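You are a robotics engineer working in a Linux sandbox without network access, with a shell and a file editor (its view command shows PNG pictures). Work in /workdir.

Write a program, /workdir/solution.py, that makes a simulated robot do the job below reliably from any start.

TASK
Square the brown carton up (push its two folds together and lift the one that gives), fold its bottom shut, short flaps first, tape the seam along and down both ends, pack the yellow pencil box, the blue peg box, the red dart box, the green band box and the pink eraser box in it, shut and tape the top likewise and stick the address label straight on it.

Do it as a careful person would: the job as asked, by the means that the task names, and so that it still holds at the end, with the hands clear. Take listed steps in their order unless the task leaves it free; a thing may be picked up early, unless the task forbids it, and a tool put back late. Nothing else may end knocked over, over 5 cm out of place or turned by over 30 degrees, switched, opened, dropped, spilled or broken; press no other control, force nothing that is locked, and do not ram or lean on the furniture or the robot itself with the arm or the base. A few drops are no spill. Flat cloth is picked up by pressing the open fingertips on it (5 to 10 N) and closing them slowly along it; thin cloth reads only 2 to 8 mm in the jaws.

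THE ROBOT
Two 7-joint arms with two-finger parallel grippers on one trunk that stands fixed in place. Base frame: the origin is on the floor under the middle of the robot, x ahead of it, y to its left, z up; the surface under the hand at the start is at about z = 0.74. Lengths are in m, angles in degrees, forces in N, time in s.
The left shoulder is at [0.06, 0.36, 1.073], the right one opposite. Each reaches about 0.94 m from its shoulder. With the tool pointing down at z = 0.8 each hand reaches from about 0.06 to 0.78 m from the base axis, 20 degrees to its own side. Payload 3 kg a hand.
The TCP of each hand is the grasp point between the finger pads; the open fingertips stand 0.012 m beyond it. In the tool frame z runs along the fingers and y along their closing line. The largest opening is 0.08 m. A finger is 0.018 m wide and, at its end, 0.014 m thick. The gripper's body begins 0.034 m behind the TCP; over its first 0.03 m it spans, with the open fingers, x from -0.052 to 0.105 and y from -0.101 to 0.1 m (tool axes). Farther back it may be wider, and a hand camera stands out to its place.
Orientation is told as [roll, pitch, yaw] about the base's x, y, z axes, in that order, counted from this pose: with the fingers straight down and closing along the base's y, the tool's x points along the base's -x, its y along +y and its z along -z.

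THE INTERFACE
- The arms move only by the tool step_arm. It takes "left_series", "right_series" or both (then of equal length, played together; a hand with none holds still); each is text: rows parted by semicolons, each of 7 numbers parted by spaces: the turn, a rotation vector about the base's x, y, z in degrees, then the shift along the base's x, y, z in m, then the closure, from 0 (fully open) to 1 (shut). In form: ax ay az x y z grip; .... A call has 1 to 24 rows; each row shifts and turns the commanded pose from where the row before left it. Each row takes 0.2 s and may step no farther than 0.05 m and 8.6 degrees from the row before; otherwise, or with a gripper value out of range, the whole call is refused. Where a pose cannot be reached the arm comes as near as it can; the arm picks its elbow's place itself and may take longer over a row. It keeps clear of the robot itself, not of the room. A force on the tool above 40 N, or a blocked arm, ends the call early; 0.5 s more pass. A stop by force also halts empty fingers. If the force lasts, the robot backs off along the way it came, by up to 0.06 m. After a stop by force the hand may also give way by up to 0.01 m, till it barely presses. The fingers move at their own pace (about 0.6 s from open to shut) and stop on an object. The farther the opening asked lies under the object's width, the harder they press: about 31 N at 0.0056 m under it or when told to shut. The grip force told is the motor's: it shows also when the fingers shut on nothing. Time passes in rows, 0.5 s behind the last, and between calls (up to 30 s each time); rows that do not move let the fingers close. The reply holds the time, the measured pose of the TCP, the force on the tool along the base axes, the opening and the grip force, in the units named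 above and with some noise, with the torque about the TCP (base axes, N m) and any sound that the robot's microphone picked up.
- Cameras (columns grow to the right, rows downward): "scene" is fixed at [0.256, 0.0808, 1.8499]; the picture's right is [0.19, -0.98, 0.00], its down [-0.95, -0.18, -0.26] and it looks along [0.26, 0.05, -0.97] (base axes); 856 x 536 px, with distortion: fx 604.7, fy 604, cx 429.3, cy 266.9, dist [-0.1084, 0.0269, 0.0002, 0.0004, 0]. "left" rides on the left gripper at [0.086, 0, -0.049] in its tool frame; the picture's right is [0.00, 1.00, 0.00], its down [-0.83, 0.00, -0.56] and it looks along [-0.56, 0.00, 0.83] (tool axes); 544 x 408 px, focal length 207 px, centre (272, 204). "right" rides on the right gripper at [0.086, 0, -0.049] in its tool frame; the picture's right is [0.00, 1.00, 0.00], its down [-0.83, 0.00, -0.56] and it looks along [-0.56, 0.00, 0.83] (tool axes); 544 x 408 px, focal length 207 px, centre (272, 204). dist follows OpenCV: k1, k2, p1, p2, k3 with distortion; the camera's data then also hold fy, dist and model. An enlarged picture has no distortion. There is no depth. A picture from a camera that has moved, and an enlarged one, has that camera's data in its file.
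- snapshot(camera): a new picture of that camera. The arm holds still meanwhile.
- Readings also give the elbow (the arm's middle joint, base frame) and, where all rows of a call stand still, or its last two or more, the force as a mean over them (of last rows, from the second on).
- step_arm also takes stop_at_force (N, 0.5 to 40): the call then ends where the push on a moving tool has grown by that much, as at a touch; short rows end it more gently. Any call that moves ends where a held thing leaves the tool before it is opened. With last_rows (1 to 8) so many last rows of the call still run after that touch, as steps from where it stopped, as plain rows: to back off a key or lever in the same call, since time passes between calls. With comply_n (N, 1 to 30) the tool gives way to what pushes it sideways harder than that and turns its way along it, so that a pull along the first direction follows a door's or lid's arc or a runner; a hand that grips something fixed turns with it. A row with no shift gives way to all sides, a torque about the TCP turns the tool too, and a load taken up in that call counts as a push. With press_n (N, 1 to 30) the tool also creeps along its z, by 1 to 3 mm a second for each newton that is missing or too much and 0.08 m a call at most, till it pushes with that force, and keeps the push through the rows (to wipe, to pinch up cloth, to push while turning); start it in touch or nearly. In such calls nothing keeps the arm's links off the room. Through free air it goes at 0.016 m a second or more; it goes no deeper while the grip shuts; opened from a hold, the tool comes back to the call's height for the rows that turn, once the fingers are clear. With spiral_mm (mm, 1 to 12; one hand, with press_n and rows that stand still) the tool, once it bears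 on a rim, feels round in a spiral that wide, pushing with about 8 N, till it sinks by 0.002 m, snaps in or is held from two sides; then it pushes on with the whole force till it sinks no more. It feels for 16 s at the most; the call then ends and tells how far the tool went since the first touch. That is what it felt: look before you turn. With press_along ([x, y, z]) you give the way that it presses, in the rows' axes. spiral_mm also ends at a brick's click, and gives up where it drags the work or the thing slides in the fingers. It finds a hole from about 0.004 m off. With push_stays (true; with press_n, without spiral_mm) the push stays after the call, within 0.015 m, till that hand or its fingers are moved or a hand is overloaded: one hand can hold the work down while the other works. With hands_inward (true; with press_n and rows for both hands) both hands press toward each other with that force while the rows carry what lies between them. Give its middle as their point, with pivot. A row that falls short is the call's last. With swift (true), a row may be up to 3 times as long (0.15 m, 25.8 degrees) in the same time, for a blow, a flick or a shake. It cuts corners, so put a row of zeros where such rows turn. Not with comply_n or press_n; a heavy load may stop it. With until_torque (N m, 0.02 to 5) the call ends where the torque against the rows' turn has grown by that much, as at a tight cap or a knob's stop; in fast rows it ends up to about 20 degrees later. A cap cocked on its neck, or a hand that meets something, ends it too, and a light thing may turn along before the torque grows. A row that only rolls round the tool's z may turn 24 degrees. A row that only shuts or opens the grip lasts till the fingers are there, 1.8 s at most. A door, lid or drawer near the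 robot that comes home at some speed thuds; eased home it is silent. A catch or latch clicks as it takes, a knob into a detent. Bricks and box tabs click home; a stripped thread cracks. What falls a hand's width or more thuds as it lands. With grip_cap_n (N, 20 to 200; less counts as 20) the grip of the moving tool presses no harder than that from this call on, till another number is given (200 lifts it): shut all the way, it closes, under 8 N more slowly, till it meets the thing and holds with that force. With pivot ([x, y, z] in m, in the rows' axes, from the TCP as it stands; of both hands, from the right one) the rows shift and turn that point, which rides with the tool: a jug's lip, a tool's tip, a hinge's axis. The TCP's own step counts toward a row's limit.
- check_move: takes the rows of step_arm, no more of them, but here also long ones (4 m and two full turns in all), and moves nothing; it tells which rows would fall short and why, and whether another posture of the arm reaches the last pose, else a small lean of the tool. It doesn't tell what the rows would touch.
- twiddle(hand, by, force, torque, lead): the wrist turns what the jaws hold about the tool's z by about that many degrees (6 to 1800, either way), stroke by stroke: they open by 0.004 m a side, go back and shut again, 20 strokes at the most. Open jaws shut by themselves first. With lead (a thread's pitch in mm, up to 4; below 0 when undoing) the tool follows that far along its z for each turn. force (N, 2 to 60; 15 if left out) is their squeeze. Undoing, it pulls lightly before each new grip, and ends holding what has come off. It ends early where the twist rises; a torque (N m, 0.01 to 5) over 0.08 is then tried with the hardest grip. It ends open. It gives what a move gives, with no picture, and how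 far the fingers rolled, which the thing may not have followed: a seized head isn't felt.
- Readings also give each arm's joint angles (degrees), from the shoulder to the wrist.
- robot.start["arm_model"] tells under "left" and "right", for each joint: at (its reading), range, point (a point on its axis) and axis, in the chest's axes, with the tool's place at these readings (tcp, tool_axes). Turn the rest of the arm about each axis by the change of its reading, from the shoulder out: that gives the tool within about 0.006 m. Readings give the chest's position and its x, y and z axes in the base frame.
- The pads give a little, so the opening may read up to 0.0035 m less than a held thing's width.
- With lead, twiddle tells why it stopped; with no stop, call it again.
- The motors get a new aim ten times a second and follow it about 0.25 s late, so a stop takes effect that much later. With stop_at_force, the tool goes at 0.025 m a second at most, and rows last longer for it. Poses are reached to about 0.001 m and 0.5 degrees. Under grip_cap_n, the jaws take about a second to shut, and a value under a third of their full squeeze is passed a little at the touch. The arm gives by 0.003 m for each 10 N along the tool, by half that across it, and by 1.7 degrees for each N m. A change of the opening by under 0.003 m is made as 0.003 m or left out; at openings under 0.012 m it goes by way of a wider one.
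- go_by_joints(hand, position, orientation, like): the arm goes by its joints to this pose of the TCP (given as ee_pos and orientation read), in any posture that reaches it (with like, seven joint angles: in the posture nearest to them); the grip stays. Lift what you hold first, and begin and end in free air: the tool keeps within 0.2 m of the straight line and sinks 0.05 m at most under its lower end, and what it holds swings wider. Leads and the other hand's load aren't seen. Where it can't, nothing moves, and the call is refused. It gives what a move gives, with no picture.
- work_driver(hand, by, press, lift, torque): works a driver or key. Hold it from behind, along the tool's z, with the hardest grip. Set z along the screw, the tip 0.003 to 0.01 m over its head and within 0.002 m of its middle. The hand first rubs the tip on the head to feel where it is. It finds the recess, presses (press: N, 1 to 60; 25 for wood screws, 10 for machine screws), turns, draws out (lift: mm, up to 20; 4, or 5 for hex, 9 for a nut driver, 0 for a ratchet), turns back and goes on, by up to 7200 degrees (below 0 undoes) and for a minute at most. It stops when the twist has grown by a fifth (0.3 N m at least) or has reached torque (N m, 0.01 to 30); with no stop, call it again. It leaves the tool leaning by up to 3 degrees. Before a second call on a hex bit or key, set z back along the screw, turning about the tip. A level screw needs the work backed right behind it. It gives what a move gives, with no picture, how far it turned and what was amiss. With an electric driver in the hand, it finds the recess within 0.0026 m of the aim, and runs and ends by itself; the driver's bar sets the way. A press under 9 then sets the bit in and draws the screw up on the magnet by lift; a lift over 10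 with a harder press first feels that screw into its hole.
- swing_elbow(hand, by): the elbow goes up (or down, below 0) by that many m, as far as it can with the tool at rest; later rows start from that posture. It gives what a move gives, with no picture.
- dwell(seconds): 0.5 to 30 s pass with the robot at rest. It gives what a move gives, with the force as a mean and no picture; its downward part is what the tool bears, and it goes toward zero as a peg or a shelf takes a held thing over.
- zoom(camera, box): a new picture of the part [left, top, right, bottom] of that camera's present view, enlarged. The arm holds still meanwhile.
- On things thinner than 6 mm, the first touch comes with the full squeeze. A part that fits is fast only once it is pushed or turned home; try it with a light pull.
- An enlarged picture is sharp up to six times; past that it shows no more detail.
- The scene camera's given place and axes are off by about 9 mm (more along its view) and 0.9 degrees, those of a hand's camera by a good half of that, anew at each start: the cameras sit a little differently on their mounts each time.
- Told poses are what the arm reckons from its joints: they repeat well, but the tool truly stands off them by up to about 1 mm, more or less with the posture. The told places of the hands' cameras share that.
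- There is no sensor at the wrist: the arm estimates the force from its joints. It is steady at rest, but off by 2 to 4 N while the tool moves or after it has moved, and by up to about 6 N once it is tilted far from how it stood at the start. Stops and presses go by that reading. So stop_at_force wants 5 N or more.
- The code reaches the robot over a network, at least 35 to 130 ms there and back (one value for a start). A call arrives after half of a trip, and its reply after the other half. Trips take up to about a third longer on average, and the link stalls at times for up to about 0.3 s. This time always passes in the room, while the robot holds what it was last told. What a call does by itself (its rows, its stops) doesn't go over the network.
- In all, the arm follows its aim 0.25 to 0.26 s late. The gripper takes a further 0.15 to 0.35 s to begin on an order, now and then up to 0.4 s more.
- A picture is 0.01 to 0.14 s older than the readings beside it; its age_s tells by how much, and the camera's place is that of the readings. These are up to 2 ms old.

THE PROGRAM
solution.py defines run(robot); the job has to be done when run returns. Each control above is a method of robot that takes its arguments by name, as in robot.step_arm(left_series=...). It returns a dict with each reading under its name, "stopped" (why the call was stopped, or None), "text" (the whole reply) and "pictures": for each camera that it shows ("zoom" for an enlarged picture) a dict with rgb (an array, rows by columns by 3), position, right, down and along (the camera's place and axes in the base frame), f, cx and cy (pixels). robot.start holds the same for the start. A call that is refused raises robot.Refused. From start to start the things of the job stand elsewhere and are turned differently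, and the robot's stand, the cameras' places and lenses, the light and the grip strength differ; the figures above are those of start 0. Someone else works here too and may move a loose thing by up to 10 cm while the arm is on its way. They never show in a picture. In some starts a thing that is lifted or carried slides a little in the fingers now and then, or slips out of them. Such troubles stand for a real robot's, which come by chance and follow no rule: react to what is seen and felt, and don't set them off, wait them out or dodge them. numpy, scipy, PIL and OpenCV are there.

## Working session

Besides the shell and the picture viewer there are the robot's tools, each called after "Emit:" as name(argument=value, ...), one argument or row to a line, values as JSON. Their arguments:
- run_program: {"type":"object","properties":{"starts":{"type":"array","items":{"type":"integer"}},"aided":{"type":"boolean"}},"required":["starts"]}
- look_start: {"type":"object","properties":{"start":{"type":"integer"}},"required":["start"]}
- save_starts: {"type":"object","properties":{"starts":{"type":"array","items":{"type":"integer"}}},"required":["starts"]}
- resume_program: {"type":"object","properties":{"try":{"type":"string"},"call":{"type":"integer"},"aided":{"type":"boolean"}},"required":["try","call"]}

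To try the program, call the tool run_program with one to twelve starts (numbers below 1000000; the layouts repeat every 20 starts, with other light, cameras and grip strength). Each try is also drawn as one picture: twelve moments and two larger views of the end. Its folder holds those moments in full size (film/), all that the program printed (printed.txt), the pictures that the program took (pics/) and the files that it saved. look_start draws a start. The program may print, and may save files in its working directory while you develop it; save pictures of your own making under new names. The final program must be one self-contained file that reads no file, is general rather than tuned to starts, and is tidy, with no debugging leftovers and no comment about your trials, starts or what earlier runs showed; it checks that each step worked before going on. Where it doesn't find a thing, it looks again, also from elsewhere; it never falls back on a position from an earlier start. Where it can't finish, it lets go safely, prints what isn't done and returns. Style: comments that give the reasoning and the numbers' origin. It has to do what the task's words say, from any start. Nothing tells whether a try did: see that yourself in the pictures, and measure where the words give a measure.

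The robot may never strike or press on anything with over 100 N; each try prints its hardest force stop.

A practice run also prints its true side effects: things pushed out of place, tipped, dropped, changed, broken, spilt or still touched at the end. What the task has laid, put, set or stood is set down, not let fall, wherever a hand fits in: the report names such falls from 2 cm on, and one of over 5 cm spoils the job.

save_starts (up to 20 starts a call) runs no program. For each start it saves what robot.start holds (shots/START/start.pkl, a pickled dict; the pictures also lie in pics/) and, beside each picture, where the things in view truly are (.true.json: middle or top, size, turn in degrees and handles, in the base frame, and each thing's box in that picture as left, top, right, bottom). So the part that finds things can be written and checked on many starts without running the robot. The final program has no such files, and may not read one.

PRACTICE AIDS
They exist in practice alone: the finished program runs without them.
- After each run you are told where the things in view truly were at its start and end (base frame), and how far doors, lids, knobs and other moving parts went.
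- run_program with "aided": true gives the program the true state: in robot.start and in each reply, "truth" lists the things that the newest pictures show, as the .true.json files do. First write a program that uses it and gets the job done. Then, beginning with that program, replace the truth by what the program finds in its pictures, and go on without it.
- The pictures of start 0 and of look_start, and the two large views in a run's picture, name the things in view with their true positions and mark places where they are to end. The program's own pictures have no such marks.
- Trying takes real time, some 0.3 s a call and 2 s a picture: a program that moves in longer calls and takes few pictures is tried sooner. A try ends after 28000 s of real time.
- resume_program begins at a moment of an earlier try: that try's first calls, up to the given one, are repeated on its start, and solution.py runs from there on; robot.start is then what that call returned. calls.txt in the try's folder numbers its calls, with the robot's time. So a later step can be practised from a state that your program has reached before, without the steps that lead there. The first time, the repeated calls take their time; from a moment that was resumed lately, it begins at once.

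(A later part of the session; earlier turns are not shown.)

```bash
cd /workdir; cat dev/head.py dev/core.py dev/motion.py
```

```text
"""Square, fold, tape, pack and label a carton with two arms, guided by the cameras on the hands.

The file runs from the bottom of things to the top: geometry, a model of the arms, moves that keep
clear of the room, the things' sizes, finding them in pictures, and the steps of the job.
"""
import math
from contextlib import suppress
from functools import cached_property
from itertools import combinations, islice, permutations

import cv2
import numpy as np
from scipy.optimize import least_squares
from scipy.spatial.transform import Rotation

# ---------------------------------------------------------------- geometry

X, Y, Z = np.eye(3)
DOWN = np.diag([-1.0, 1.0, -1.0])  # tool axes at roll = pitch = yaw = 0
TABLE = 0.74


def vec(*values):
    return np.array(values, float)


def unit(v):
    return np.asarray(v, float) / np.linalg.norm(v)


def sin(degrees):
    return np.sin(np.radians(degrees))


def cos(degrees):
    return np.cos(np.radians(degrees))


def heading(degrees):
    return vec(cos(degrees), sin(degrees), 0)


def bearing(way):
    return np.degrees(np.arctan2(way[1], way[0]))


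def wrap(degrees, period=360):
    return (degrees + period / 2) % period - period / 2


def rot(axis, degrees):
    return Rotation.from_rotvec(unit(axis) * np.radians(degrees)).as_matrix()


def turn_between(a, b):
    """Rotation vector (degrees, base axes) that takes the axes a to the axes b."""
    return Rotation.from_matrix(b @ np.swapaxes(a, -1, -2)).as_rotvec(degrees=True)


def tool_axes(z, x):
    """Tool axes with the fingers along z and the camera on the side of x."""
    z = unit(z)
    x = unit(x - z * (x @ z))
    return np.c_[x, np.cross(z, x), z]


def grid(xs, ys, zs):
    return np.array([(x, y, z) for x in xs for y in ys for z in zs], float)


def split(start, goal, step, turn):
    """Poses after start up to goal, in equal steps of at most step m and turn degrees."""
    w = turn_between(start[1], goal[1])
    n = max(1, math.ceil(max(np.linalg.norm(goal[0] - start[0]) / step, np.linalg.norm(w) / turn) - 1e-6))
    return n, lambda f: (start[0] + (goal[0] - start[0]) * f,
                         Rotation.from_rotvec(w * f, degrees=True).as_matrix() @ start[1])


class Failed(Exception):
    """A step did not work; the text says what was seen or felt."""


class NoWay(Failed):
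    """No clear way leads to a pose; nothing has moved."""


# ---------------------------------------------------------------- arm model
# step_arm keeps the arms off each other but not off the room, and the room's wall runs
# close by the left shoulder. So the program carries a model of the arms and chooses, before
# each stretch of work, a posture from which that stretch stays clear of everything.

# Link lengths and ranges are those of robot.start["arm_model"] with all joints turned to zero.
JOINT_LOW = vec(-164, -99, -164, 6, -164, -33, -209)
JOINT_HIGH = vec(164, 99, 164, 174, 164, 179, 119)
UPPER_ARM, FOREARM, WRIST = vec(0.0825, 0, 0.316), vec(-0.0825, 0, 0.384), vec(-0.088, 0, 0.207)

# Balls (x, y, z, radius) that fill the right arm's outline, link by link; the left arm is its
# mirror image. Each list is told from the joint that carries it, the last from the TCP.
LINK_BALLS = [np.array(balls) for balls in (
    [(0, 0.06, 0, 0.062), (0, -0.06, 0, 0.062), (0, 0, -0.1, 0.062)],
    [(0, 0, 0.1, 0.062), (0, 0, 0.16, 0.06), (0, 0, 0.22, 0.06)],
    [(0, 0.068, 0, 0.056), (0, 0, 0, 0.056), (0, -0.068, 0, 0.056), (-0.05, 0, -0.04, 0.055)],
    [(-0.05, 0, 0.04, 0.055), (-0.0825, 0, 0.1, 0.06), (-0.0825, 0, 0.16, 0.06)],
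    [(0, 0.04, -0.18, 0.05), (0, 0.075, -0.13, 0.035), (0, 0.09, -0.08, 0.033), (0, 0.075, 0, 0.055)],
    [(0, 0, 0, 0.052), (-0.045, 0, 0, 0.05), (-0.088, 0, -0.035, 0.048), (-0.088, 0, 0.01, 0.048)],
    [(0, y, z, 0.024) for y in (-0.08, -0.04, 0, 0.04, 0.08) for z in (-0.056, -0.085)]
    + [(0.092, 0, -0.066, 0.026), (-0.04, 0, -0.063, 0.02), (0, 0, -0.125, 0.046), (0, 0, -0.16, 0.046)])]
SHOULDER_BALLS = 6  # so many of them make up the shoulder and the upper arm,
ARM_BALLS = 21  # and so many the arm without its hand


def about(axis, degrees):
    """Stack of rotations about the y (1) or z (2) axis."""
    c, s = cos(degrees), sin(degrees)
    m = np.zeros(np.shape(c) + (3, 3))
    i, j = (axis + 1) % 3, (axis + 2) % 3
    m[..., axis, axis], m[..., i, i], m[..., j, j], m[..., j, i], m[..., i, j] = 1, c, c, s, -s
    return m


def joint_margin(q):
    return np.minimum(q - JOINT_LOW, JOINT_HIGH - q).min(-1)


class Arm:
    """One arm: its model, the pose it was last told and what it carries."""

    def __init__(self, name, chest):
        self.name = name
        self.sign = 1 if name == "right" else -1
        self.shoulder = chest + vec(0.06, -0.36 * self.sign, 0)
        self.thing, self.held = None, 0.0  # the name and the width of what the hand holds
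        self.load = np.zeros((0, 4))  # balls round it, in tool axes
        self.pose = self.grip = None  # as last told
        self.joints = self.measured = self.force = self.moment = self.width = self.squeeze = None  # as last read

    def carry(self, thing=None, balls=()):
        """Note what the hand holds from now on, or that it is empty."""
        self.thing, self.held, self.load = thing, self.width if thing else 0.0, np.reshape(balls, (-1, 4))

    def links(self, q):
        """Origin and axes of each link, for any stack of postures."""
        axes, R = [], np.eye(3)
        for i in range(7):
            R = R @ (about(1, q[..., i]) if i % 2 else about(2, self.sign * q[..., i]))
            axes.append(R)
        shoulder = self.shoulder + np.zeros(q.shape[:-1] + (3,))
        elbow = shoulder + axes[2] @ UPPER_ARM
        wrist = elbow + axes[3] @ FOREARM
        return [shoulder, shoulder, elbow, elbow, wrist, wrist, wrist + axes[5] @ WRIST], axes

    def balls(self, q):
        """Centres and radii of the balls round the arm and its load."""
        sets = [b * vec(1, self.sign, 1, 1) for b in LINK_BALLS]
        sets[-1] = np.r_[sets[-1], [(0, k * (self.width / 2 + 0.005), -0.005, 0.017) for k in (1, -1)], self.load]
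        centres = [o[..., None, :] + b[:, :3] @ np.swapaxes(R, -1, -2) for o, R, b in zip(*self.links(q), sets)]
        return np.concatenate(centres, -2), np.concatenate(sets)[:, 3]

    def postures(self, pose):
        """All postures that reach a pose, in closed form, for every second degree of the last joint."""
        q7 = np.arange(JOINT_LOW[6], JOINT_HIGH[6], 2.0)
        hand = pose[1] @ about(2, -self.sign * q7)
        reach = pose[0] - self.shoulder - hand @ WRIST
        upper, fore = np.linalg.norm(UPPER_ARM), np.linalg.norm(FOREARM)
        with np.errstate(invalid="ignore"):  # out of reach gives NaN, which the last line drops
            q4 = np.degrees(np.arccos(((reach ** 2).sum(1) - upper ** 2 - fore ** 2) / (2 * upper * fore))
                            + np.arcsin(UPPER_ARM[0] / upper) - np.arcsin(FOREARM[0] / fore))
            a, b = about(1, -q4) @ UPPER_ARM + FOREARM, np.einsum("nji,nj->ni", hand, reach)
            roll = np.degrees(np.arcsin(-b[:, 1] / a[:, 0]))
            found = []
            for q5 in (roll, 180 - roll):
                q6 = np.degrees(np.arctan2(a[:, 0] * cos(q5), a[:, 2]) - np.arctan2(b[:, 0], b[:, 2]))
                m = hand @ np.swapaxes(about(1, q4) @ about(2, q5) @ about(1, q6), 1, 2)
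                for k in (1, -1):
                    q1, q2, q3 = np.degrees([np.arctan2(k * m[:, 1, 2], k * m[:, 0, 2]), k * np.arccos(m[:, 2, 2]),
                                             np.arctan2(k * m[:, 2, 1], -k * m[:, 2, 0])])
                    found.append(np.c_[wrap(np.c_[self.sign * q1, q2, self.sign * q3, q4, self.sign * q5, q6]), q7])
            found = np.concatenate(found)
            return found[joint_margin(found) > 0]

    def follow(self, q, poses):
        """Postures along a path of rows, which the arm follows with the least turning of its joints."""
        path = [q]
        for start, goal in zip(poses, poses[1:]):
            n, at = split(start, goal, 0.04, 8)
            for k in range(1, n + 1):
                p, R = at(k / n)
                for _ in range(2):
                    origins, axes = self.links(q)
                    spin = np.stack([A[..., 1] if i % 2 else self.sign * A[..., 2] for i, A in enumerate(axes)], -2)
                    lever = origins[6][..., None, :] - np.stack(origins[:1] * 3 + origins[3:], -2)
                    J = np.concatenate([np.cross(spin, lever), spin], -1)
                    error = np.concatenate([p - origins[6], np.radians(turn_between(axes[6], R))], -1)
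                    gain = np.linalg.solve(np.swapaxes(J, -1, -2) @ J + 1e-5 * np.eye(6), error[..., None])
                    q = q + np.degrees(J @ gain)[..., 0]
                path.append(q)
        return np.stack(path, -2)


# ---------------------------------------------------------------- moving


def gap(a, b):
    """Least distance between two sets of balls, for each posture of the first."""
    apart = np.linalg.norm(a[0][..., :, None, :] - b[0], axis=-1)
    return (apart - a[1][:, None] - b[1]).min((-1, -2))


class Mover:
    """The robot's controls in terms of poses (TCP, tool axes), with the checks that they lack."""

    def __init__(self, robot):
        self.robot = robot
        reading = robot.dwell(seconds=0.5)
        self.left, self.right = (Arm(name, np.array(reading["chest position"])) for name in ("left", "right"))
        self.arms = (self.left, self.right)
        self.sounds = []
        self.wall = 0.51  # y of the room's wall: just beside the left shoulder till it has been seen
        self.leaflet = 0.62  # x of the leaflet's foot, likewise at its nearest
        self.blocks = {}  # things that stand in the way, as (lowest corner, highest corner)
        self.trails = {arm: [] for arm in self.arms}  # the postures that each arm last came through
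        self.seen = {}  # where each loose thing was last seen or held
        self.read(reading)
        for arm in self.arms:
            arm.pose = arm.measured
            arm.grip = 1.0 if arm.squeeze > 5 else float(np.clip(1 - arm.width / 0.08, 0, 1))

    def read(self, reply):
        for arm in self.arms:
            turn = Rotation.from_euler("xyz", reply[arm.name + "_orientation"], degrees=True)
            arm.measured = (np.array(reply[arm.name + "_ee_pos"]), turn.as_matrix() @ DOWN)
            arm.joints = np.array(reply[arm.name + "_joint angles"])
            arm.force = np.array(reply[arm.name + "_ft_force"])
            arm.moment = np.array(reply[arm.name + "_moment"])
            arm.width, arm.squeeze = reply[arm.name + "_width"], reply[arm.name + "_gripper_force"]
        for line in reply["text"].split("\n"):
            if line.startswith("heard"):
                self.sounds += line.split(":", 1)[1].replace(",", " ").split()
        return reply

    def other(self, arm):
        return self.right if arm is self.left else self.left

    def check(self, stopped, moved=()):
        """After a call: raise what went wrong in it."""
        if stopped:
            for arm in moved:
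                arm.pose = arm.measured
        for arm in self.arms:
            if arm.thing and (arm.width < arm.held / 2 - 0.002 or arm in moved and "left the tool" in (stopped or "")):
                thing, self.seen[arm.thing] = arm.thing, vec(*arm.measured[0][:2], TABLE + 0.02)
                arm.carry()
                raise Failed(f"the {thing} has slipped out of the fingers")
        if stopped:
            raise Failed("the arm was stopped: " + stopped)

    def wait(self, seconds=0.5):
        self.check(self.read(self.robot.dwell(seconds=seconds))["stopped"])

    def rows(self, ways, step=0.045, turn=8.0):
        """Take one hand, or both in step, through poses (TCP, axes[, closure]), by so many m and degrees a row."""
        ways = {arm: [way] if isinstance(way, tuple) else way for arm, way in ways.items()}
        lines = {arm: [] for arm in ways}
        for i in range(len(next(iter(ways.values())))):
            legs = {arm: split(lines[arm][-1] if i else arm.pose, way[i], step, turn) for arm, way in ways.items()}
            n = max(leg[0] for leg in legs.values())
            for arm, way in ways.items():
                grip = way[i][2] if len(way[i]) > 2 else lines[arm][-1][2] if i else arm.grip
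                lines[arm] += [(*legs[arm][1](k / n), grip) for k in range(1, n + 1)]
        self.audit(lines)  # DEV
        for first in range(0, len(next(iter(lines.values()))), 24):
            series = {}
            for arm, line in lines.items():
                text = []
                for p, R, arm.grip in line[first:first + 24]:
                    text.append(" ".join(f"{v:.6f}" for v in (*turn_between(arm.pose[1], R), *(p - arm.pose[0]), arm.grip)))
                    arm.pose = (p, R)
                series[arm.name + "_series"] = "; ".join(text)
            self.check(self.read(self.robot.step_arm(**series))["stopped"], lines)

    def line(self, arm, poses, **options):
        self.rows({arm: poses}, **options)

    def shift(self, arm, by, **options):
        self.line(arm, (arm.pose[0] + by, arm.pose[1]), **options)

    def jaws(self, arm, opening):
        """Set the opening (m) and wait for the fingers."""
        self.line(arm, (*arm.pose, max(0, 1 - opening / 0.08)))
        self.wait()

    def off_leaflet(self, points):
        """Distance from the leaflet, a sheet of 0.297 m that leans back by 27 degrees."""
        x, z = points[..., 0], points[..., 2] - TABLE
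        return np.maximum(cos(27) * (self.leaflet - x) + sin(27) * z, z - 0.297 * cos(27))

    def room(self, arm, q, in_transit, against=None):
        """Clearance of postures, 1 being ample and 0 a touch or a joint at its end.

        At work the hand is meant to be near things, so then only the arm is kept off them.
        against gives postures of the other arm, where it will not stay as it is.
        """
        centres, radii = arm.balls(q)
        x, y, z = np.moveaxis(centres, -1, 0)
        free = self.off_leaflet(centres)
        free = np.minimum(free, z - TABLE - 0.08)  # the label feeder is the tallest of the low things
        free = np.minimum(free, x + 0.2)  # what stands behind the robot is never seen
        for low, high in self.blocks.values():
            free = np.minimum(free, np.linalg.norm(np.clip(centres, low, high) - centres, axis=-1))
        free = (free - radii)[..., :None if in_transit else ARM_BALLS].min(-1)
        own = np.linalg.norm(centres[..., ARM_BALLS - 4:, None, :] - centres[..., None, :SHOULDER_BALLS, :], axis=-1)
        own = (own - radii[ARM_BALLS - 4:, None] - radii[:SHOULDER_BALLS]).min((-1, -2))
        other = self.other(arm)
        apart = np.min([gap((centres, radii), other.balls(p)) for p in ([other.joints] if against is None else against)], 0)
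        # Nearer than about 0.02 m to itself the robot swings an elbow away, on the left into the wall.
        return np.stack([joint_margin(q) / 20, (self.wall - (y + radii).max(-1)) / 0.025, free / 0.03,
                         (own - 0.015) / 0.04, (apart - 0.02) / 0.04])

    def is_clear(self, arm, postures):
        """Whether the straight way in joint space through postures is free. Its ends may lie near things."""
        if min(map(joint_margin, postures[1:])) < 2:
            return False
        way = np.concatenate([np.linspace(a, b, 4 + int(np.abs(b - a).max() / 5)) for a, b in zip(postures, postures[1:])])
        tcp = arm.links(way)[0][6]
        gone = np.r_[0, np.cumsum(np.linalg.norm(np.diff(tcp, axis=0), axis=1))]
        room = self.room(arm, way, True)[1:]
        needed = np.minimum(0.4, np.minimum(room[:, :1] + gone / 0.15, room[:, -1:] + (gone[-1] - gone) / 0.15))
        return (room > needed - 0.1).all() and tcp[:, 2].min() > min(tcp[0, 2], tcp[-1, 2]) - 0.03

    def choose(self, arm, poses, against=None):
        """Postures for the first pose, ranked by the clearance on the rows through the others."""
        q = arm.postures(poses[0])
        q = q[(np.abs(q[:, 0]) < 100) & (np.abs(q[:, 2]) < 130)]  # upper arm neither behind the back nor wrung
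        if not len(q):
            return q, q[:, 0]
        q = q[::max(1, len(q) // 70)]
        path = arm.follow(q, poses)
        keep = np.unique(np.linspace(0, path.shape[1] - 1, 12).round().astype(int))
        clear = np.minimum(self.room(arm, path[:, keep], False, against).min((0, 2)), joint_margin(path).min(1) / 20)
        # A joint that whirls on a short row tells of a singular posture, where the model can't be trusted.
        clear = np.minimum(clear, (32 - np.abs(np.diff(path, axis=1)).max((1, 2), initial=0)) / 16)
        order = np.argsort(np.abs(q - arm.joints).sum(1) / 2000 + np.abs(q[:, 2]) / 300 - np.minimum(clear, 1))
        return q[order], clear[order]

    def reach(self, arm, poses, against=None):
        """Go through free air to the first pose, in a posture that suits the rows through the others."""
        poses = [poses] if isinstance(poses, tuple) else poses
        options, clear = self.choose(arm, poses, against)
        goals = options[clear > max(0, clear.max(initial=0) - 0.35)][:6]
        self.plan_note(arm, options, clear, poses, against)  # DEV
        for _ in range(3):
            ways = self.ways(arm, goals, poses[0])
            way = next((w for w in ways if self.is_clear(arm, [arm.joints] + w)), None)
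            if way is None:
                break
            self.trails[arm] = [arm.joints] + way[:-1]
            try:
                for q in way:
                    self.swing(arm, q)
                return
            except self.robot.Refused as refusal:
                print("  !refused", refusal, np.round(arm.joints), np.round(q))  # DEV
                goals = goals[np.abs(goals - way[-1]).max(1) > 10]
        raise NoWay(f"the {arm.name} arm finds no clear way to {np.round(poses[0][0], 2)}")

    def swing(self, arm, goal):
        """Go straight in joint space, in pieces so nearly straight for the tool that go_by_joints keeps to them."""
        start = arm.joints
        origins, axes = arm.links(start + (goal - start) * np.linspace(0, 1, 9)[:, None])
        tcp, R = origins[6], axes[6][-1]
        if np.linalg.norm(tcp - np.linspace(tcp[0], tcp[-1], 9), axis=1).max() < 0.12 and \
                tcp[:, 2].min() > min(tcp[0, 2], tcp[-1, 2]) - 0.03 and np.abs(goal - start).max() < 150:
            angles = Rotation.from_matrix(R @ DOWN).as_euler("xyz", degrees=True)
            try:
                reply = self.read(self.robot.go_by_joints(
                    hand=arm.name, position=tcp[-1].tolist(), orientation=angles.tolist(), like=goal.tolist()))
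            except self.robot.Refused:  # it refuses wide turns of a loaded hand, but not their halves
                if np.abs(goal - start).max() < 25:
                    raise
            else:
                arm.pose = (tcp[-1], R)
                self.way_note(arm, goal)  # DEV
                return self.check(reply["stopped"], [arm])
        self.swing(arm, (start + goal) / 2)
        self.swing(arm, goal)

    def ways(self, arm, goals, pose):
        """Ways to the goal postures: straight, over higher poses, back by the last way, by ever wider detours."""
        yield from ([q] for q in goals)
        for rise in (0.06, 0.12, 0.2):
            above_start = arm.follow(arm.joints, [arm.pose, (arm.pose[0] + rise * Z, arm.pose[1])])[-1]
            for q in goals:
                above_goal = arm.follow(q, [pose, (pose[0] + rise * Z, pose[1])])[-1]
                yield from ([above_goal, q], [above_start, q], [above_start, above_goal, q])
        yield from (self.trails[arm][::-1] + [q] for q in goals)
        chance = np.random.default_rng(0)
        for spread in np.linspace(8, 50, 120):
            for q in goals[:3]:
                ends = [arm.follow(p, [at, (at[0] + 0.05 * Z, at[1])])[-1] for p, at in ((arm.joints, arm.pose), (q, pose))]
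                yield [ends[0], np.mean(ends, 0) + chance.normal(0, spread, 7), ends[1], q]
```

```bash
cd /workdir; cat dev/things.py; sed -n 1,260p dev/vision.py
```

```text
# ---------------------------------------------------------------- the things of the job
# Sizes are those of this carton, these boxes, this gun and this label, in m.

LONG, SHORT, CARD, FLAP = 0.2, 0.14, 0.0035, 0.07  # walls from crease to crease, thickness, flaps
SHORT_CREASE, LONG_CREASE = 0.042, 0.0455  # the flaps' creases, from the middle of the walls
SLIT = 0.003  # the flaps end so far short of their walls' folds
RIM = LONG_CREASE + FLAP  # from there to the edge of an unfolded flap
LID = LONG_CREASE + CARD  # and to the face of a shut end
# Length, width, height; the hue and least depth of its colour; its place in the carton, along the seam toward the robot.
BOXES = {
    "yellow pencil box": ((0.094, 0.046, 0.020), (84, 0.6), -0.045),
    "blue peg box": ((0.080, 0.044, 0.032), (-132, 0.4), 0.003),
    "red dart box": ((0.090, 0.034, 0.022), (5, 0.4), 0.048),
    "green band box": ((0.054, 0.046, 0.034), (150, 0.3), -0.043),
    "pink eraser box": ((0.050, 0.040, 0.026), (-28, 0.2), 0.045),
}
TRAY_RIM = TABLE + 0.012
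LABEL_LENGTH, LABEL_WIDTH = 0.114, 0.076
FEEDER_WIDTH, FEEDER_TOP, FEEDER_SETBACK = 0.12, TABLE + 0.075, 0.026  # its middle lies behind the label's
# The gun is told from its roller: along the handle toward the head, across it toward the roll.
GUN_GRIP = (-0.174, 0.034)  # as near to its middle of mass as the handle goes
GUN_TINT = (9, 0.4, 21)  # hue, least depth and spread of its red, which reaches halfway to the tape's orange
GUN_HANDLE = 0.022  # its thickness between the jaws
GUN_MIDDLE = TABLE + 0.028  # height of the handle's middle where it lies on its side
GUN_BALLS = [(0, 0, 0.03), (-0.04, 0.02, 0.03), (-0.104, 0.059, 0.058), (-0.23, 0.034, 0.02), (-0.275, 0.034, 0.02)]
# Its red parts, told from the grip: the rounded handle with its bracket, and the face of the hub.
GUN_RED = [np.r_[[(x, 0.0115 * cos(a), 0.0115 * sin(a)) for x in (-0.116, 0.016) for a in range(0, 360, 30)],
                 grid((0.003, 0.016), (-0.008, 0.008), (-0.024,))],
           np.array([vec(0.0724, 0.027, 0.026) + 0.036 * heading(a) for a in range(0, 360, 15)])]
# The wrist leans toward the head by 8 degrees, which keeps its joints off their ends while taping.
GUN_IN_HAND = (rot(Y, -8) @ vec(GUN_GRIP[0], -GUN_GRIP[1], 0), rot(Y, -8))  # roller and axes, in tool axes
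FLAT, LYING, STANDING = "flat", "lying", "standing"


class Carton:
    """The carton: flat or lying on a short wall, with the end in work toward the robot, or standing with it up.

    u points to that end, s along the long walls (when it stands, toward the robot), n across them (then
    to the right), and m along the short walls, skew degrees off n. flaps[end, side] holds the folds:
    end 0 is the one in work, and the sides are those toward s, -s, n and -n.
    """

    def __init__(self, x, y, yaw, skew, stance, flaps=np.zeros((2, 4))):
        self.x, self.y, self.yaw, self.skew, self.stance = x, y, yaw, skew, stance
        self.flaps = np.array(flaps, float)
        self.depth = LID - CARD / 2 if self.flaps[1].min() > 80 else RIM  # to the other end
        front = -heading(yaw)
        right = vec(-front[1], front[0], 0)
        if stance == STANDING:
            self.u, self.s, self.n, height = Z, front, right, self.depth
        elif stance == LYING:
            self.u, self.s, self.n = front, right * sin(skew) - Z * cos(skew), right * cos(skew) + Z * sin(skew)
            height = CARD + LONG / 2 * cos(skew)
        else:
            self.u, self.s, self.n, height = front, right, Z, CARD + SHORT / 2 * cos(skew)
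        self.m = self.n * cos(skew) + self.s * sin(skew)
        self.centre = vec(x, y, TABLE + height)
        self.axes = np.c_[self.s, self.n, self.u]
        self.top = self.centre + self.u * LID

    def but(self, **changes):
        return Carton(**{**{k: getattr(self, k) for k in ("x", "y", "yaw", "skew", "stance", "flaps")}, **changes})

    def is_near(self, other, distance, degrees):
        return self.stance == other.stance and np.linalg.norm(self.centre - other.centre) < distance \
            and abs(wrap(self.yaw - other.yaw, 180)) < degrees

    def folded(self, sides, degrees):
        flaps = self.flaps.copy()
        flaps[0, sides] = degrees
        return self.but(flaps=flaps)

    def wall(self, side):
        """Middle of a wall's inner face, the way along it, its inward normal, its length and its flaps' crease."""
        k = 1 - 2 * (side % 2)
        if side < 2:
            outward = self.s * cos(self.skew) - self.n * sin(self.skew)
            return self.centre + k * self.s * LONG / 2, self.m, -k * outward, SHORT, SHORT_CREASE
        return self.centre + k * self.m * SHORT / 2, self.s, -k * self.n, LONG, LONG_CREASE

    def corners(self):
        reach = LID if self.flaps[0].min() > 80 else RIM
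        box = grid((-LONG / 2 - CARD, LONG / 2 + CARD), (-SHORT / 2 - CARD, SHORT / 2 + CARD), (-self.depth, reach))
        return self.centre + box @ np.array([self.s, self.m, self.u])

    def slabs(self):
        """Walls and flaps, each as a corner and the three edges from there."""
        slabs = []
        for side in range(4):
            middle, way, inward, length, crease = self.wall(side)
            slabs.append((middle - way * length / 2 - self.u * crease, way * length, self.u * 2 * crease, -inward * CARD))
            length -= 2 * SLIT
            for end, a in zip((self.u, -self.u), self.flaps[:, side]):
                slabs.append((middle - way * length / 2 + end * crease, way * length,
                              (end * cos(a) + inward * sin(a)) * FLAP, (end * sin(a) - inward * cos(a)) * CARD))
        return np.array(slabs)


# ---------------------------------------------------------------- seeing

CAMERA_PLACE = vec(0.086, 0, -0.049)  # in tool axes, as told
CAMERA_AXES = np.c_[Y, vec(-0.827, 0, -0.562), vec(-0.562, 0, 0.827)]  # right, down, along
PICTURE, FOCAL = vec(544, 408), 207.0
MOUNT_ERROR = (0.005,) * 3 + (0.007,) * 3
WOOD_TINT, TRAY_TINT = 0.08 + 0.24j, -0.13 - 0.06j
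# How well the carton's outline lies on edges, from 0 to 1: a clear line gives about 0.9 and cluttered
# ground about 0.3. A wrong guess can match half of its edges, so only more than that is sure.
CHANCE, LIKELY, SURE = 0.35, 0.45, 0.58
FAINT = 0.018  # an edge counts from this change of tone a pixel on; wood grain and flutes stay under it


class Camera:
    """What has been learnt of one hand's camera."""

    def __init__(self):
        self.mount = np.zeros(6)  # its true less its told place and turn, in tool axes (m, radians)
        self.wood = np.zeros(2)  # the table's hues as it shows them


def sample(image, pixels):
    """The image's values at pixels, which count from its corner; zero outside it."""
    at = (pixels.reshape(-1, 2) - 0.5).astype(np.float32)
    at = np.resize(at, (len(at) // 1000 + 1, 1000, 2))  # remap takes no very long rows
    values = cv2.remap(image, at, None, cv2.INTER_LINEAR).reshape(-1, *image.shape[2:])
    return values[:pixels.size // 2].reshape(pixels.shape[:-1] + image.shape[2:])


def heading_2d(degrees):
    return np.c_[cos(degrees), sin(degrees)]


def placed(points, x, y, yaw, z=0, pitch=0, roll=0):
    return points @ Rotation.from_euler("xyz", (roll, pitch, yaw), degrees=True).as_matrix().T + (x, y, z)


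def blurred(image, pixels):
    return cv2.GaussianBlur(image, (0, 0), pixels)


class View:
    """A hand camera's picture, and the geometry that ties it to the room."""

    def __init__(self, arm, picture, camera):
        self.camera, self.tool = camera, arm.measured
        self.rgb = picture["rgb"].astype(np.float32)
        self.f, self.middle = picture["f"], vec(picture["cx"], picture["cy"])
        self.told = (np.array(picture["position"]), np.c_[picture["right"], picture["down"], picture["along"]])
        P, R = self.tool
        self.fingers = np.array([(P + R @ vec(-0.012, k * (arm.width / 2 - 0.001), 0.014), R @ X * 0.024,
                                  R @ Y * k * 0.028, R @ Z * -0.07) for k in (1, -1)])

    def eye(self, mount=None):
        mount = self.camera.mount if mount is None else mount
        R = self.tool[1]
        return self.told[0] + R @ mount[:3], Rotation.from_rotvec(R @ mount[3:]).as_matrix() @ self.told[1]

    def pixels(self, points, mount=None):
        place, axes = self.eye(mount)
        d = (points - place) @ axes
        return self.middle + self.f * d[..., :2] / np.maximum(d[..., 2:], 1e-3)

    def rays(self, pixels, mount=None):
        d = (pixels - self.middle) / self.f
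        return np.concatenate([d, np.ones_like(d[..., :1])], -1) @ self.eye(mount)[1].T

    def on_level(self, pixels, z):
        """Where the rays through pixels meet the height z."""
        place, rays = self.eye()[0], self.rays(pixels)
        return place + rays * ((z - place[2]) / np.minimum(rays[..., 2:], -1e-3))

    def cast(self, points, slabs):
        """How far before each point its ray enters one of the slabs (-1 m if it meets none), and that face's normal."""
        place, inverse = self.eye()[0], np.linalg.inv(slabs[:, 1:])
        start = np.einsum("ki,kij->kj", place - slabs[:, 0], inverse)[:, None]
        way = (points - slabs[:, :1]) @ inverse - start + 1e-12
        ends = (0.001 - start) / way, (0.999 - start) / way
        entries, leave = np.minimum(*ends), np.maximum(*ends).min(-1)
        enter = entries.max(-1)
        before = np.where(enter < leave, (1 - enter) * np.linalg.norm(points - place, axis=1), -1)
        first = before.argmax(0), np.arange(len(points))
        normals = inverse[first[0], :, entries[first].argmax(1)]
        return before[first], normals / np.linalg.norm(normals, axis=1, keepdims=True)

    def shows(self, points, slabs=np.zeros((0, 4, 3))):
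        """Which points lie in the picture, hidden neither by the slabs nor by the fingers."""
        pixels = self.pixels(points)
        return (self.cast(points, np.r_[slabs, self.fingers])[0] < 1e-4) & ((pixels > 4) & (pixels < PICTURE - 4)).all(-1)

    @cached_property
    def features(self):
        grey = cv2.resize(self.rgb.mean(2).astype(np.uint8), None, fx=2, fy=2, interpolation=cv2.INTER_CUBIC)
        spots, traits = cv2.SIFT_create(contrastThreshold=0.015, enable_precise_upscale=True).detectAndCompute(grey, None)
        return (np.array([spot.pt for spot in spots]) + 0.5) / 2, np.sqrt(traits / traits.sum(1, keepdims=True))

    @cached_property
    def raw_hues(self):
        """Logarithms of red over green and of green over blue, which shade leaves alone."""
        return -np.diff(np.log(blurred(self.rgb, 1.2) + 4), axis=2)

    @property
    def hues(self):
        """The same less the table's, which takes the colour of light and camera out."""
        return np.moveaxis(self.raw_hues - self.camera.wood.astype(np.float32), 2, 0)

    @cached_property
    def tint(self):
        """Each pixel's colour as a complex number: its angle tells the hue, its size how far it is from grey."""
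        warm, yellow = self.hues
        return warm + 1j * yellow + WOOD_TINT

    def tinted(self, hue, least, spread=16):
        return (np.abs(wrap(np.angle(self.tint, deg=True) - hue)) < spread) & (np.abs(self.tint) > least)

    def patches(self, mask, z, least, most):
        """Hulls (pixels) and middles of the mask's patches that cover least to most m² at the height z, largest first."""
        mask = cv2.morphologyEx(mask.astype(np.uint8), cv2.MORPH_CLOSE, np.ones((3, 3)))
        found = []
        for contour in cv2.findContours(mask, cv2.RETR_EXTERNAL, cv2.CHAIN_APPROX_SIMPLE)[0]:
            hull = cv2.convexHull(contour)[:, 0] + 0.5
            m = cv2.moments(self.on_level(hull, z)[:, :2].astype(np.float32))
            if least < m["m00"] < most:
                found.append((m["m00"], hull, vec(m["m10"] / m["m00"], m["m01"] / m["m00"], z)))
        return [patch[1:] for patch in sorted(found, key=lambda patch: -patch[0])]

    def fit(self, hulls, shapes, start):
        """The pose (see placed) that brings the outlines of some sets of points onto as many hulls; and the miss in m."""
        ways = heading_2d(np.arange(0, 360, 10))
        tips = [hull[(hull @ ways.T).argmax(0)] for hull in hulls]
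        whole = np.concatenate([((tip > 2) & (tip < PICTURE - 2)).all(1) for tip in tips])
        scale = (placed(shapes[0].mean(0), *start) - self.eye()[0]) @ self.eye()[1][:, 2] / self.f

        def misses(x):
            drawn = [self.pixels(placed(shape, *x)) for shape in shapes]
            return scale * whole * np.concatenate([(d @ ways.T).max(0) - (tip * ways).sum(1) for d, tip in zip(drawn, tips)])

        steps = vec(0.001, 0.001, 1, 0.001, 1, 1)[:len(start)]
        fit = least_squares(misses, start, loss="soft_l1", f_scale=0.001, x_scale=steps, max_nfev=30)
        return fit.x, np.abs(fit.fun[whole]).mean() if whole.mean() > 0.8 else np.inf

    @cached_property
    def tones(self):
        """Brightness, and two differences of colour, which count more: card on wood differs little else."""
        r, g, b = np.moveaxis(blurred(self.rgb, 0.6), 2, 0)
        k = np.exp(self.camera.wood).astype(np.float32)
        return np.dstack([(r + g + b) / 3, 3 * (r - g * k[0]), 1.5 * (g - b * k[1])])

    @cached_property
    def edges(self):
        """How clear (0 to 1) an edge beside brown card is, for each of 12 directions and each pixel.

        Smoothed over 9 pixels along it, the flutes in a cut edge turn into one dark band.
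        """
        warm, yellow = self.hues
        # Card is 0.045 warmer than wood.
        brown = cv2.dilate(((warm > 0.012) & (warm < 0.25) & (np.abs(yellow - 0.1) < 0.25)).astype(np.uint8), np.ones((9, 9)))
        light = blurred(self.tones[..., 0], 3) + 20
        y, x = np.mgrid[-10:11, -10:11]
        maps = []
        for a in range(0, 180, 15):
            along, across = x * cos(a) + y * sin(a), y * cos(a) - x * sin(a)
            kernel = across * np.exp(-(along / 6) ** 2 - across ** 2 / 2)
            slope = (cv2.filter2D(self.tones, -1, kernel / (kernel * across).sum()) ** 2).sum(2) / light ** 2
            maps.append(blurred(brown * slope / (slope + FAINT ** 2), 1.2))
        return np.pad(maps, ((0, 0), (0, 1), (0, 1)))

    @cached_property
    def wide_edges(self):
        """The same, widened for a search in long steps."""
        return np.array([blurred(cv2.dilate(m, np.ones((5, 5))), 2.5) for m in self.edges])


class Pair:
    """Spots that two views both show. The two rays to each must meet, which tells about the mounts."""

    def __init__(self, a, b):
        self.views = (a, b)
        found = [m for m, rival in cv2.BFMatcher().knnMatch(a.features[1], b.features[1], 2) if m.distance < 0.8 * rival.distance]
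        self.spots = np.array([a.features[0][[m.queryIdx for m in found]], b.features[0][[m.trainIdx for m in found]]])
        moved = np.linalg.norm(self.spots[0] - self.spots[1], axis=1) > 25  # spots on the fingers stay put
        self.spots = self.spots[:, moved & (np.abs(self.misses({})) < 14)]

    def misses(self, mounts):
        a, b = (view.eye(mounts.get(view.camera))[0] for view in self.views)
        rays = [view.rays(spots, mounts.get(view.camera)) for view, spots in zip(self.views, self.spots)]
        rays /= np.linalg.norm(rays, axis=2, keepdims=True)
        planes = np.cross(unit(b - a), rays)
        return FOCAL * (planes[0] * rays[1]).sum(1) / np.sqrt((planes ** 2).sum((0, 2)))


class Outline:
    """Points along those edges of some slabs that a view shows."""

    def __init__(self, view, slabs, spacing=0.008):
        self.view = view
        spots = []
        for k, sizes in enumerate(np.linalg.norm(slabs[:, 1:], axis=2)):
            for axis in np.flatnonzero(sizes > 0.02):
                n = round(sizes[axis] / spacing)
                local = np.roll(np.c_[np.repeat((np.arange(n) + 0.5) / n, 4), np.tile([(0, 0), (0, 1), (1, 0), (1, 1)], (n, 1))], axis, 1)
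                spots.append(np.c_[np.tile((k, axis), (4 * n, 1)), local])
        spots = np.concatenate(spots)
        self.slab, axis, self.local = spots[:, 0].astype(int), spots[:, 1].astype(int), spots[:, 2:]
        points = self.points(slabs)
        keep = np.flatnonzero(view.shows(points, slabs))
        # Only a step in depth or a sharp bend makes an edge; an unbent crease is just a soft line.
        aside = np.cross(points - view.eye()[0], slabs[self.slab, 1 + axis])[keep]
        aside *= 0.0003 / np.linalg.norm(aside, axis=1, keepdims=True)
        (a, m), (b, n) = (view.cast(points[keep] + k * aside, slabs) for k in (1, -1))
        keep = keep[(np.abs(a - b) > 0.003) | (np.abs((m * n).sum(1)) < 0.8)]
        self.slab, self.local, self.start = self.slab[keep], self.local[keep], points[keep]
        self.pixels = view.pixels(self.start)
        way = view.pixels(self.start + slabs[self.slab, 1 + axis[keep]] * 0.01) - self.pixels
        self.way = way / np.linalg.norm(way, axis=1, keepdims=True)
        self.normal = self.way[:, ::-1] * (1, -1)

    def points(self, slabs):
        return slabs[self.slab, 0] + np.einsum("ni,nij->nj", self.local, slabs[self.slab, 1:])

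    def support(self, shifts=np.zeros((1, 3)), wide=False):
        """For each shift of the slabs, how well each point lies on an edge of its own direction."""
        direction = np.round(np.degrees(np.arctan2(*self.way.T[::-1])) / 15).astype(int) % 12
        x, y = np.moveaxis(np.clip(self.view.pixels(self.start + shifts[:, None]), -1, PICTURE).astype(int), -1, 0)
        return (self.view.wide_edges if wide else self.view.edges)[direction, y, x]

    def snap(self, reach):
        """Find the picture's edge beside each point, up to reach pixels off, and how far it is to be trusted."""
        steps = np.arange(-reach - 1, reach + 1.1, 0.5)
        across = self.pixels[:, None] + self.normal[:, None] * steps[:, None]
        profile = np.mean([sample(self.view.tones, across + self.way[:, None] * d) for d in range(-4, 5)], 0)
        slope = np.linalg.norm(profile[:, 2:] - profile[:, :-2], axis=2) / (profile[..., :1].mean(1) + 20)
        before, here, after = slope[:, :-2], slope[:, 1:-1], slope[:, 2:]
        clear = np.where((here >= before) & (here > after), here ** 2 / (here ** 2 + FAINT ** 2), 0)
        rows = np.arange(len(clear)), (clear * np.exp(-(steps[2:-2] / reach) ** 2)).argmax(1)
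        rest = (after - before)[rows] / np.maximum(4 * (2 * here - before - after)[rows], 1e-9)
        self.found = self.pixels + self.normal * (steps[2:-2][rows[1]] + np.clip(rest, -0.25, 0.25))[:, None]
        self.trust = clear[rows]
        return self

    def misses(self, slabs, mount=None):
        return self.trust * ((self.view.pixels(self.points(slabs), mount) - self.found) * self.normal).sum(1)


def robust_line(x, y, tolerance):
    """Slope and offset of the line that most points lie on, and their share."""
    i, j = np.random.default_rng(0).integers(len(x), size=(2, 200))
    slopes = (y[i] - y[j]) / (x[i] - x[j] + 1e-9)
    near = np.abs(y - y[i, None] - slopes[:, None] * (x - x[i, None])) < tolerance
    best = near[near.sum(1).argmax()]
    return np.polyfit(x[best], y[best], 1), best.mean()


class Eyes:
    """Finds things in the hand cameras' pictures. Each finder gives None where it is not sure."""

    def __init__(self, robot):
        self.robot = robot
```

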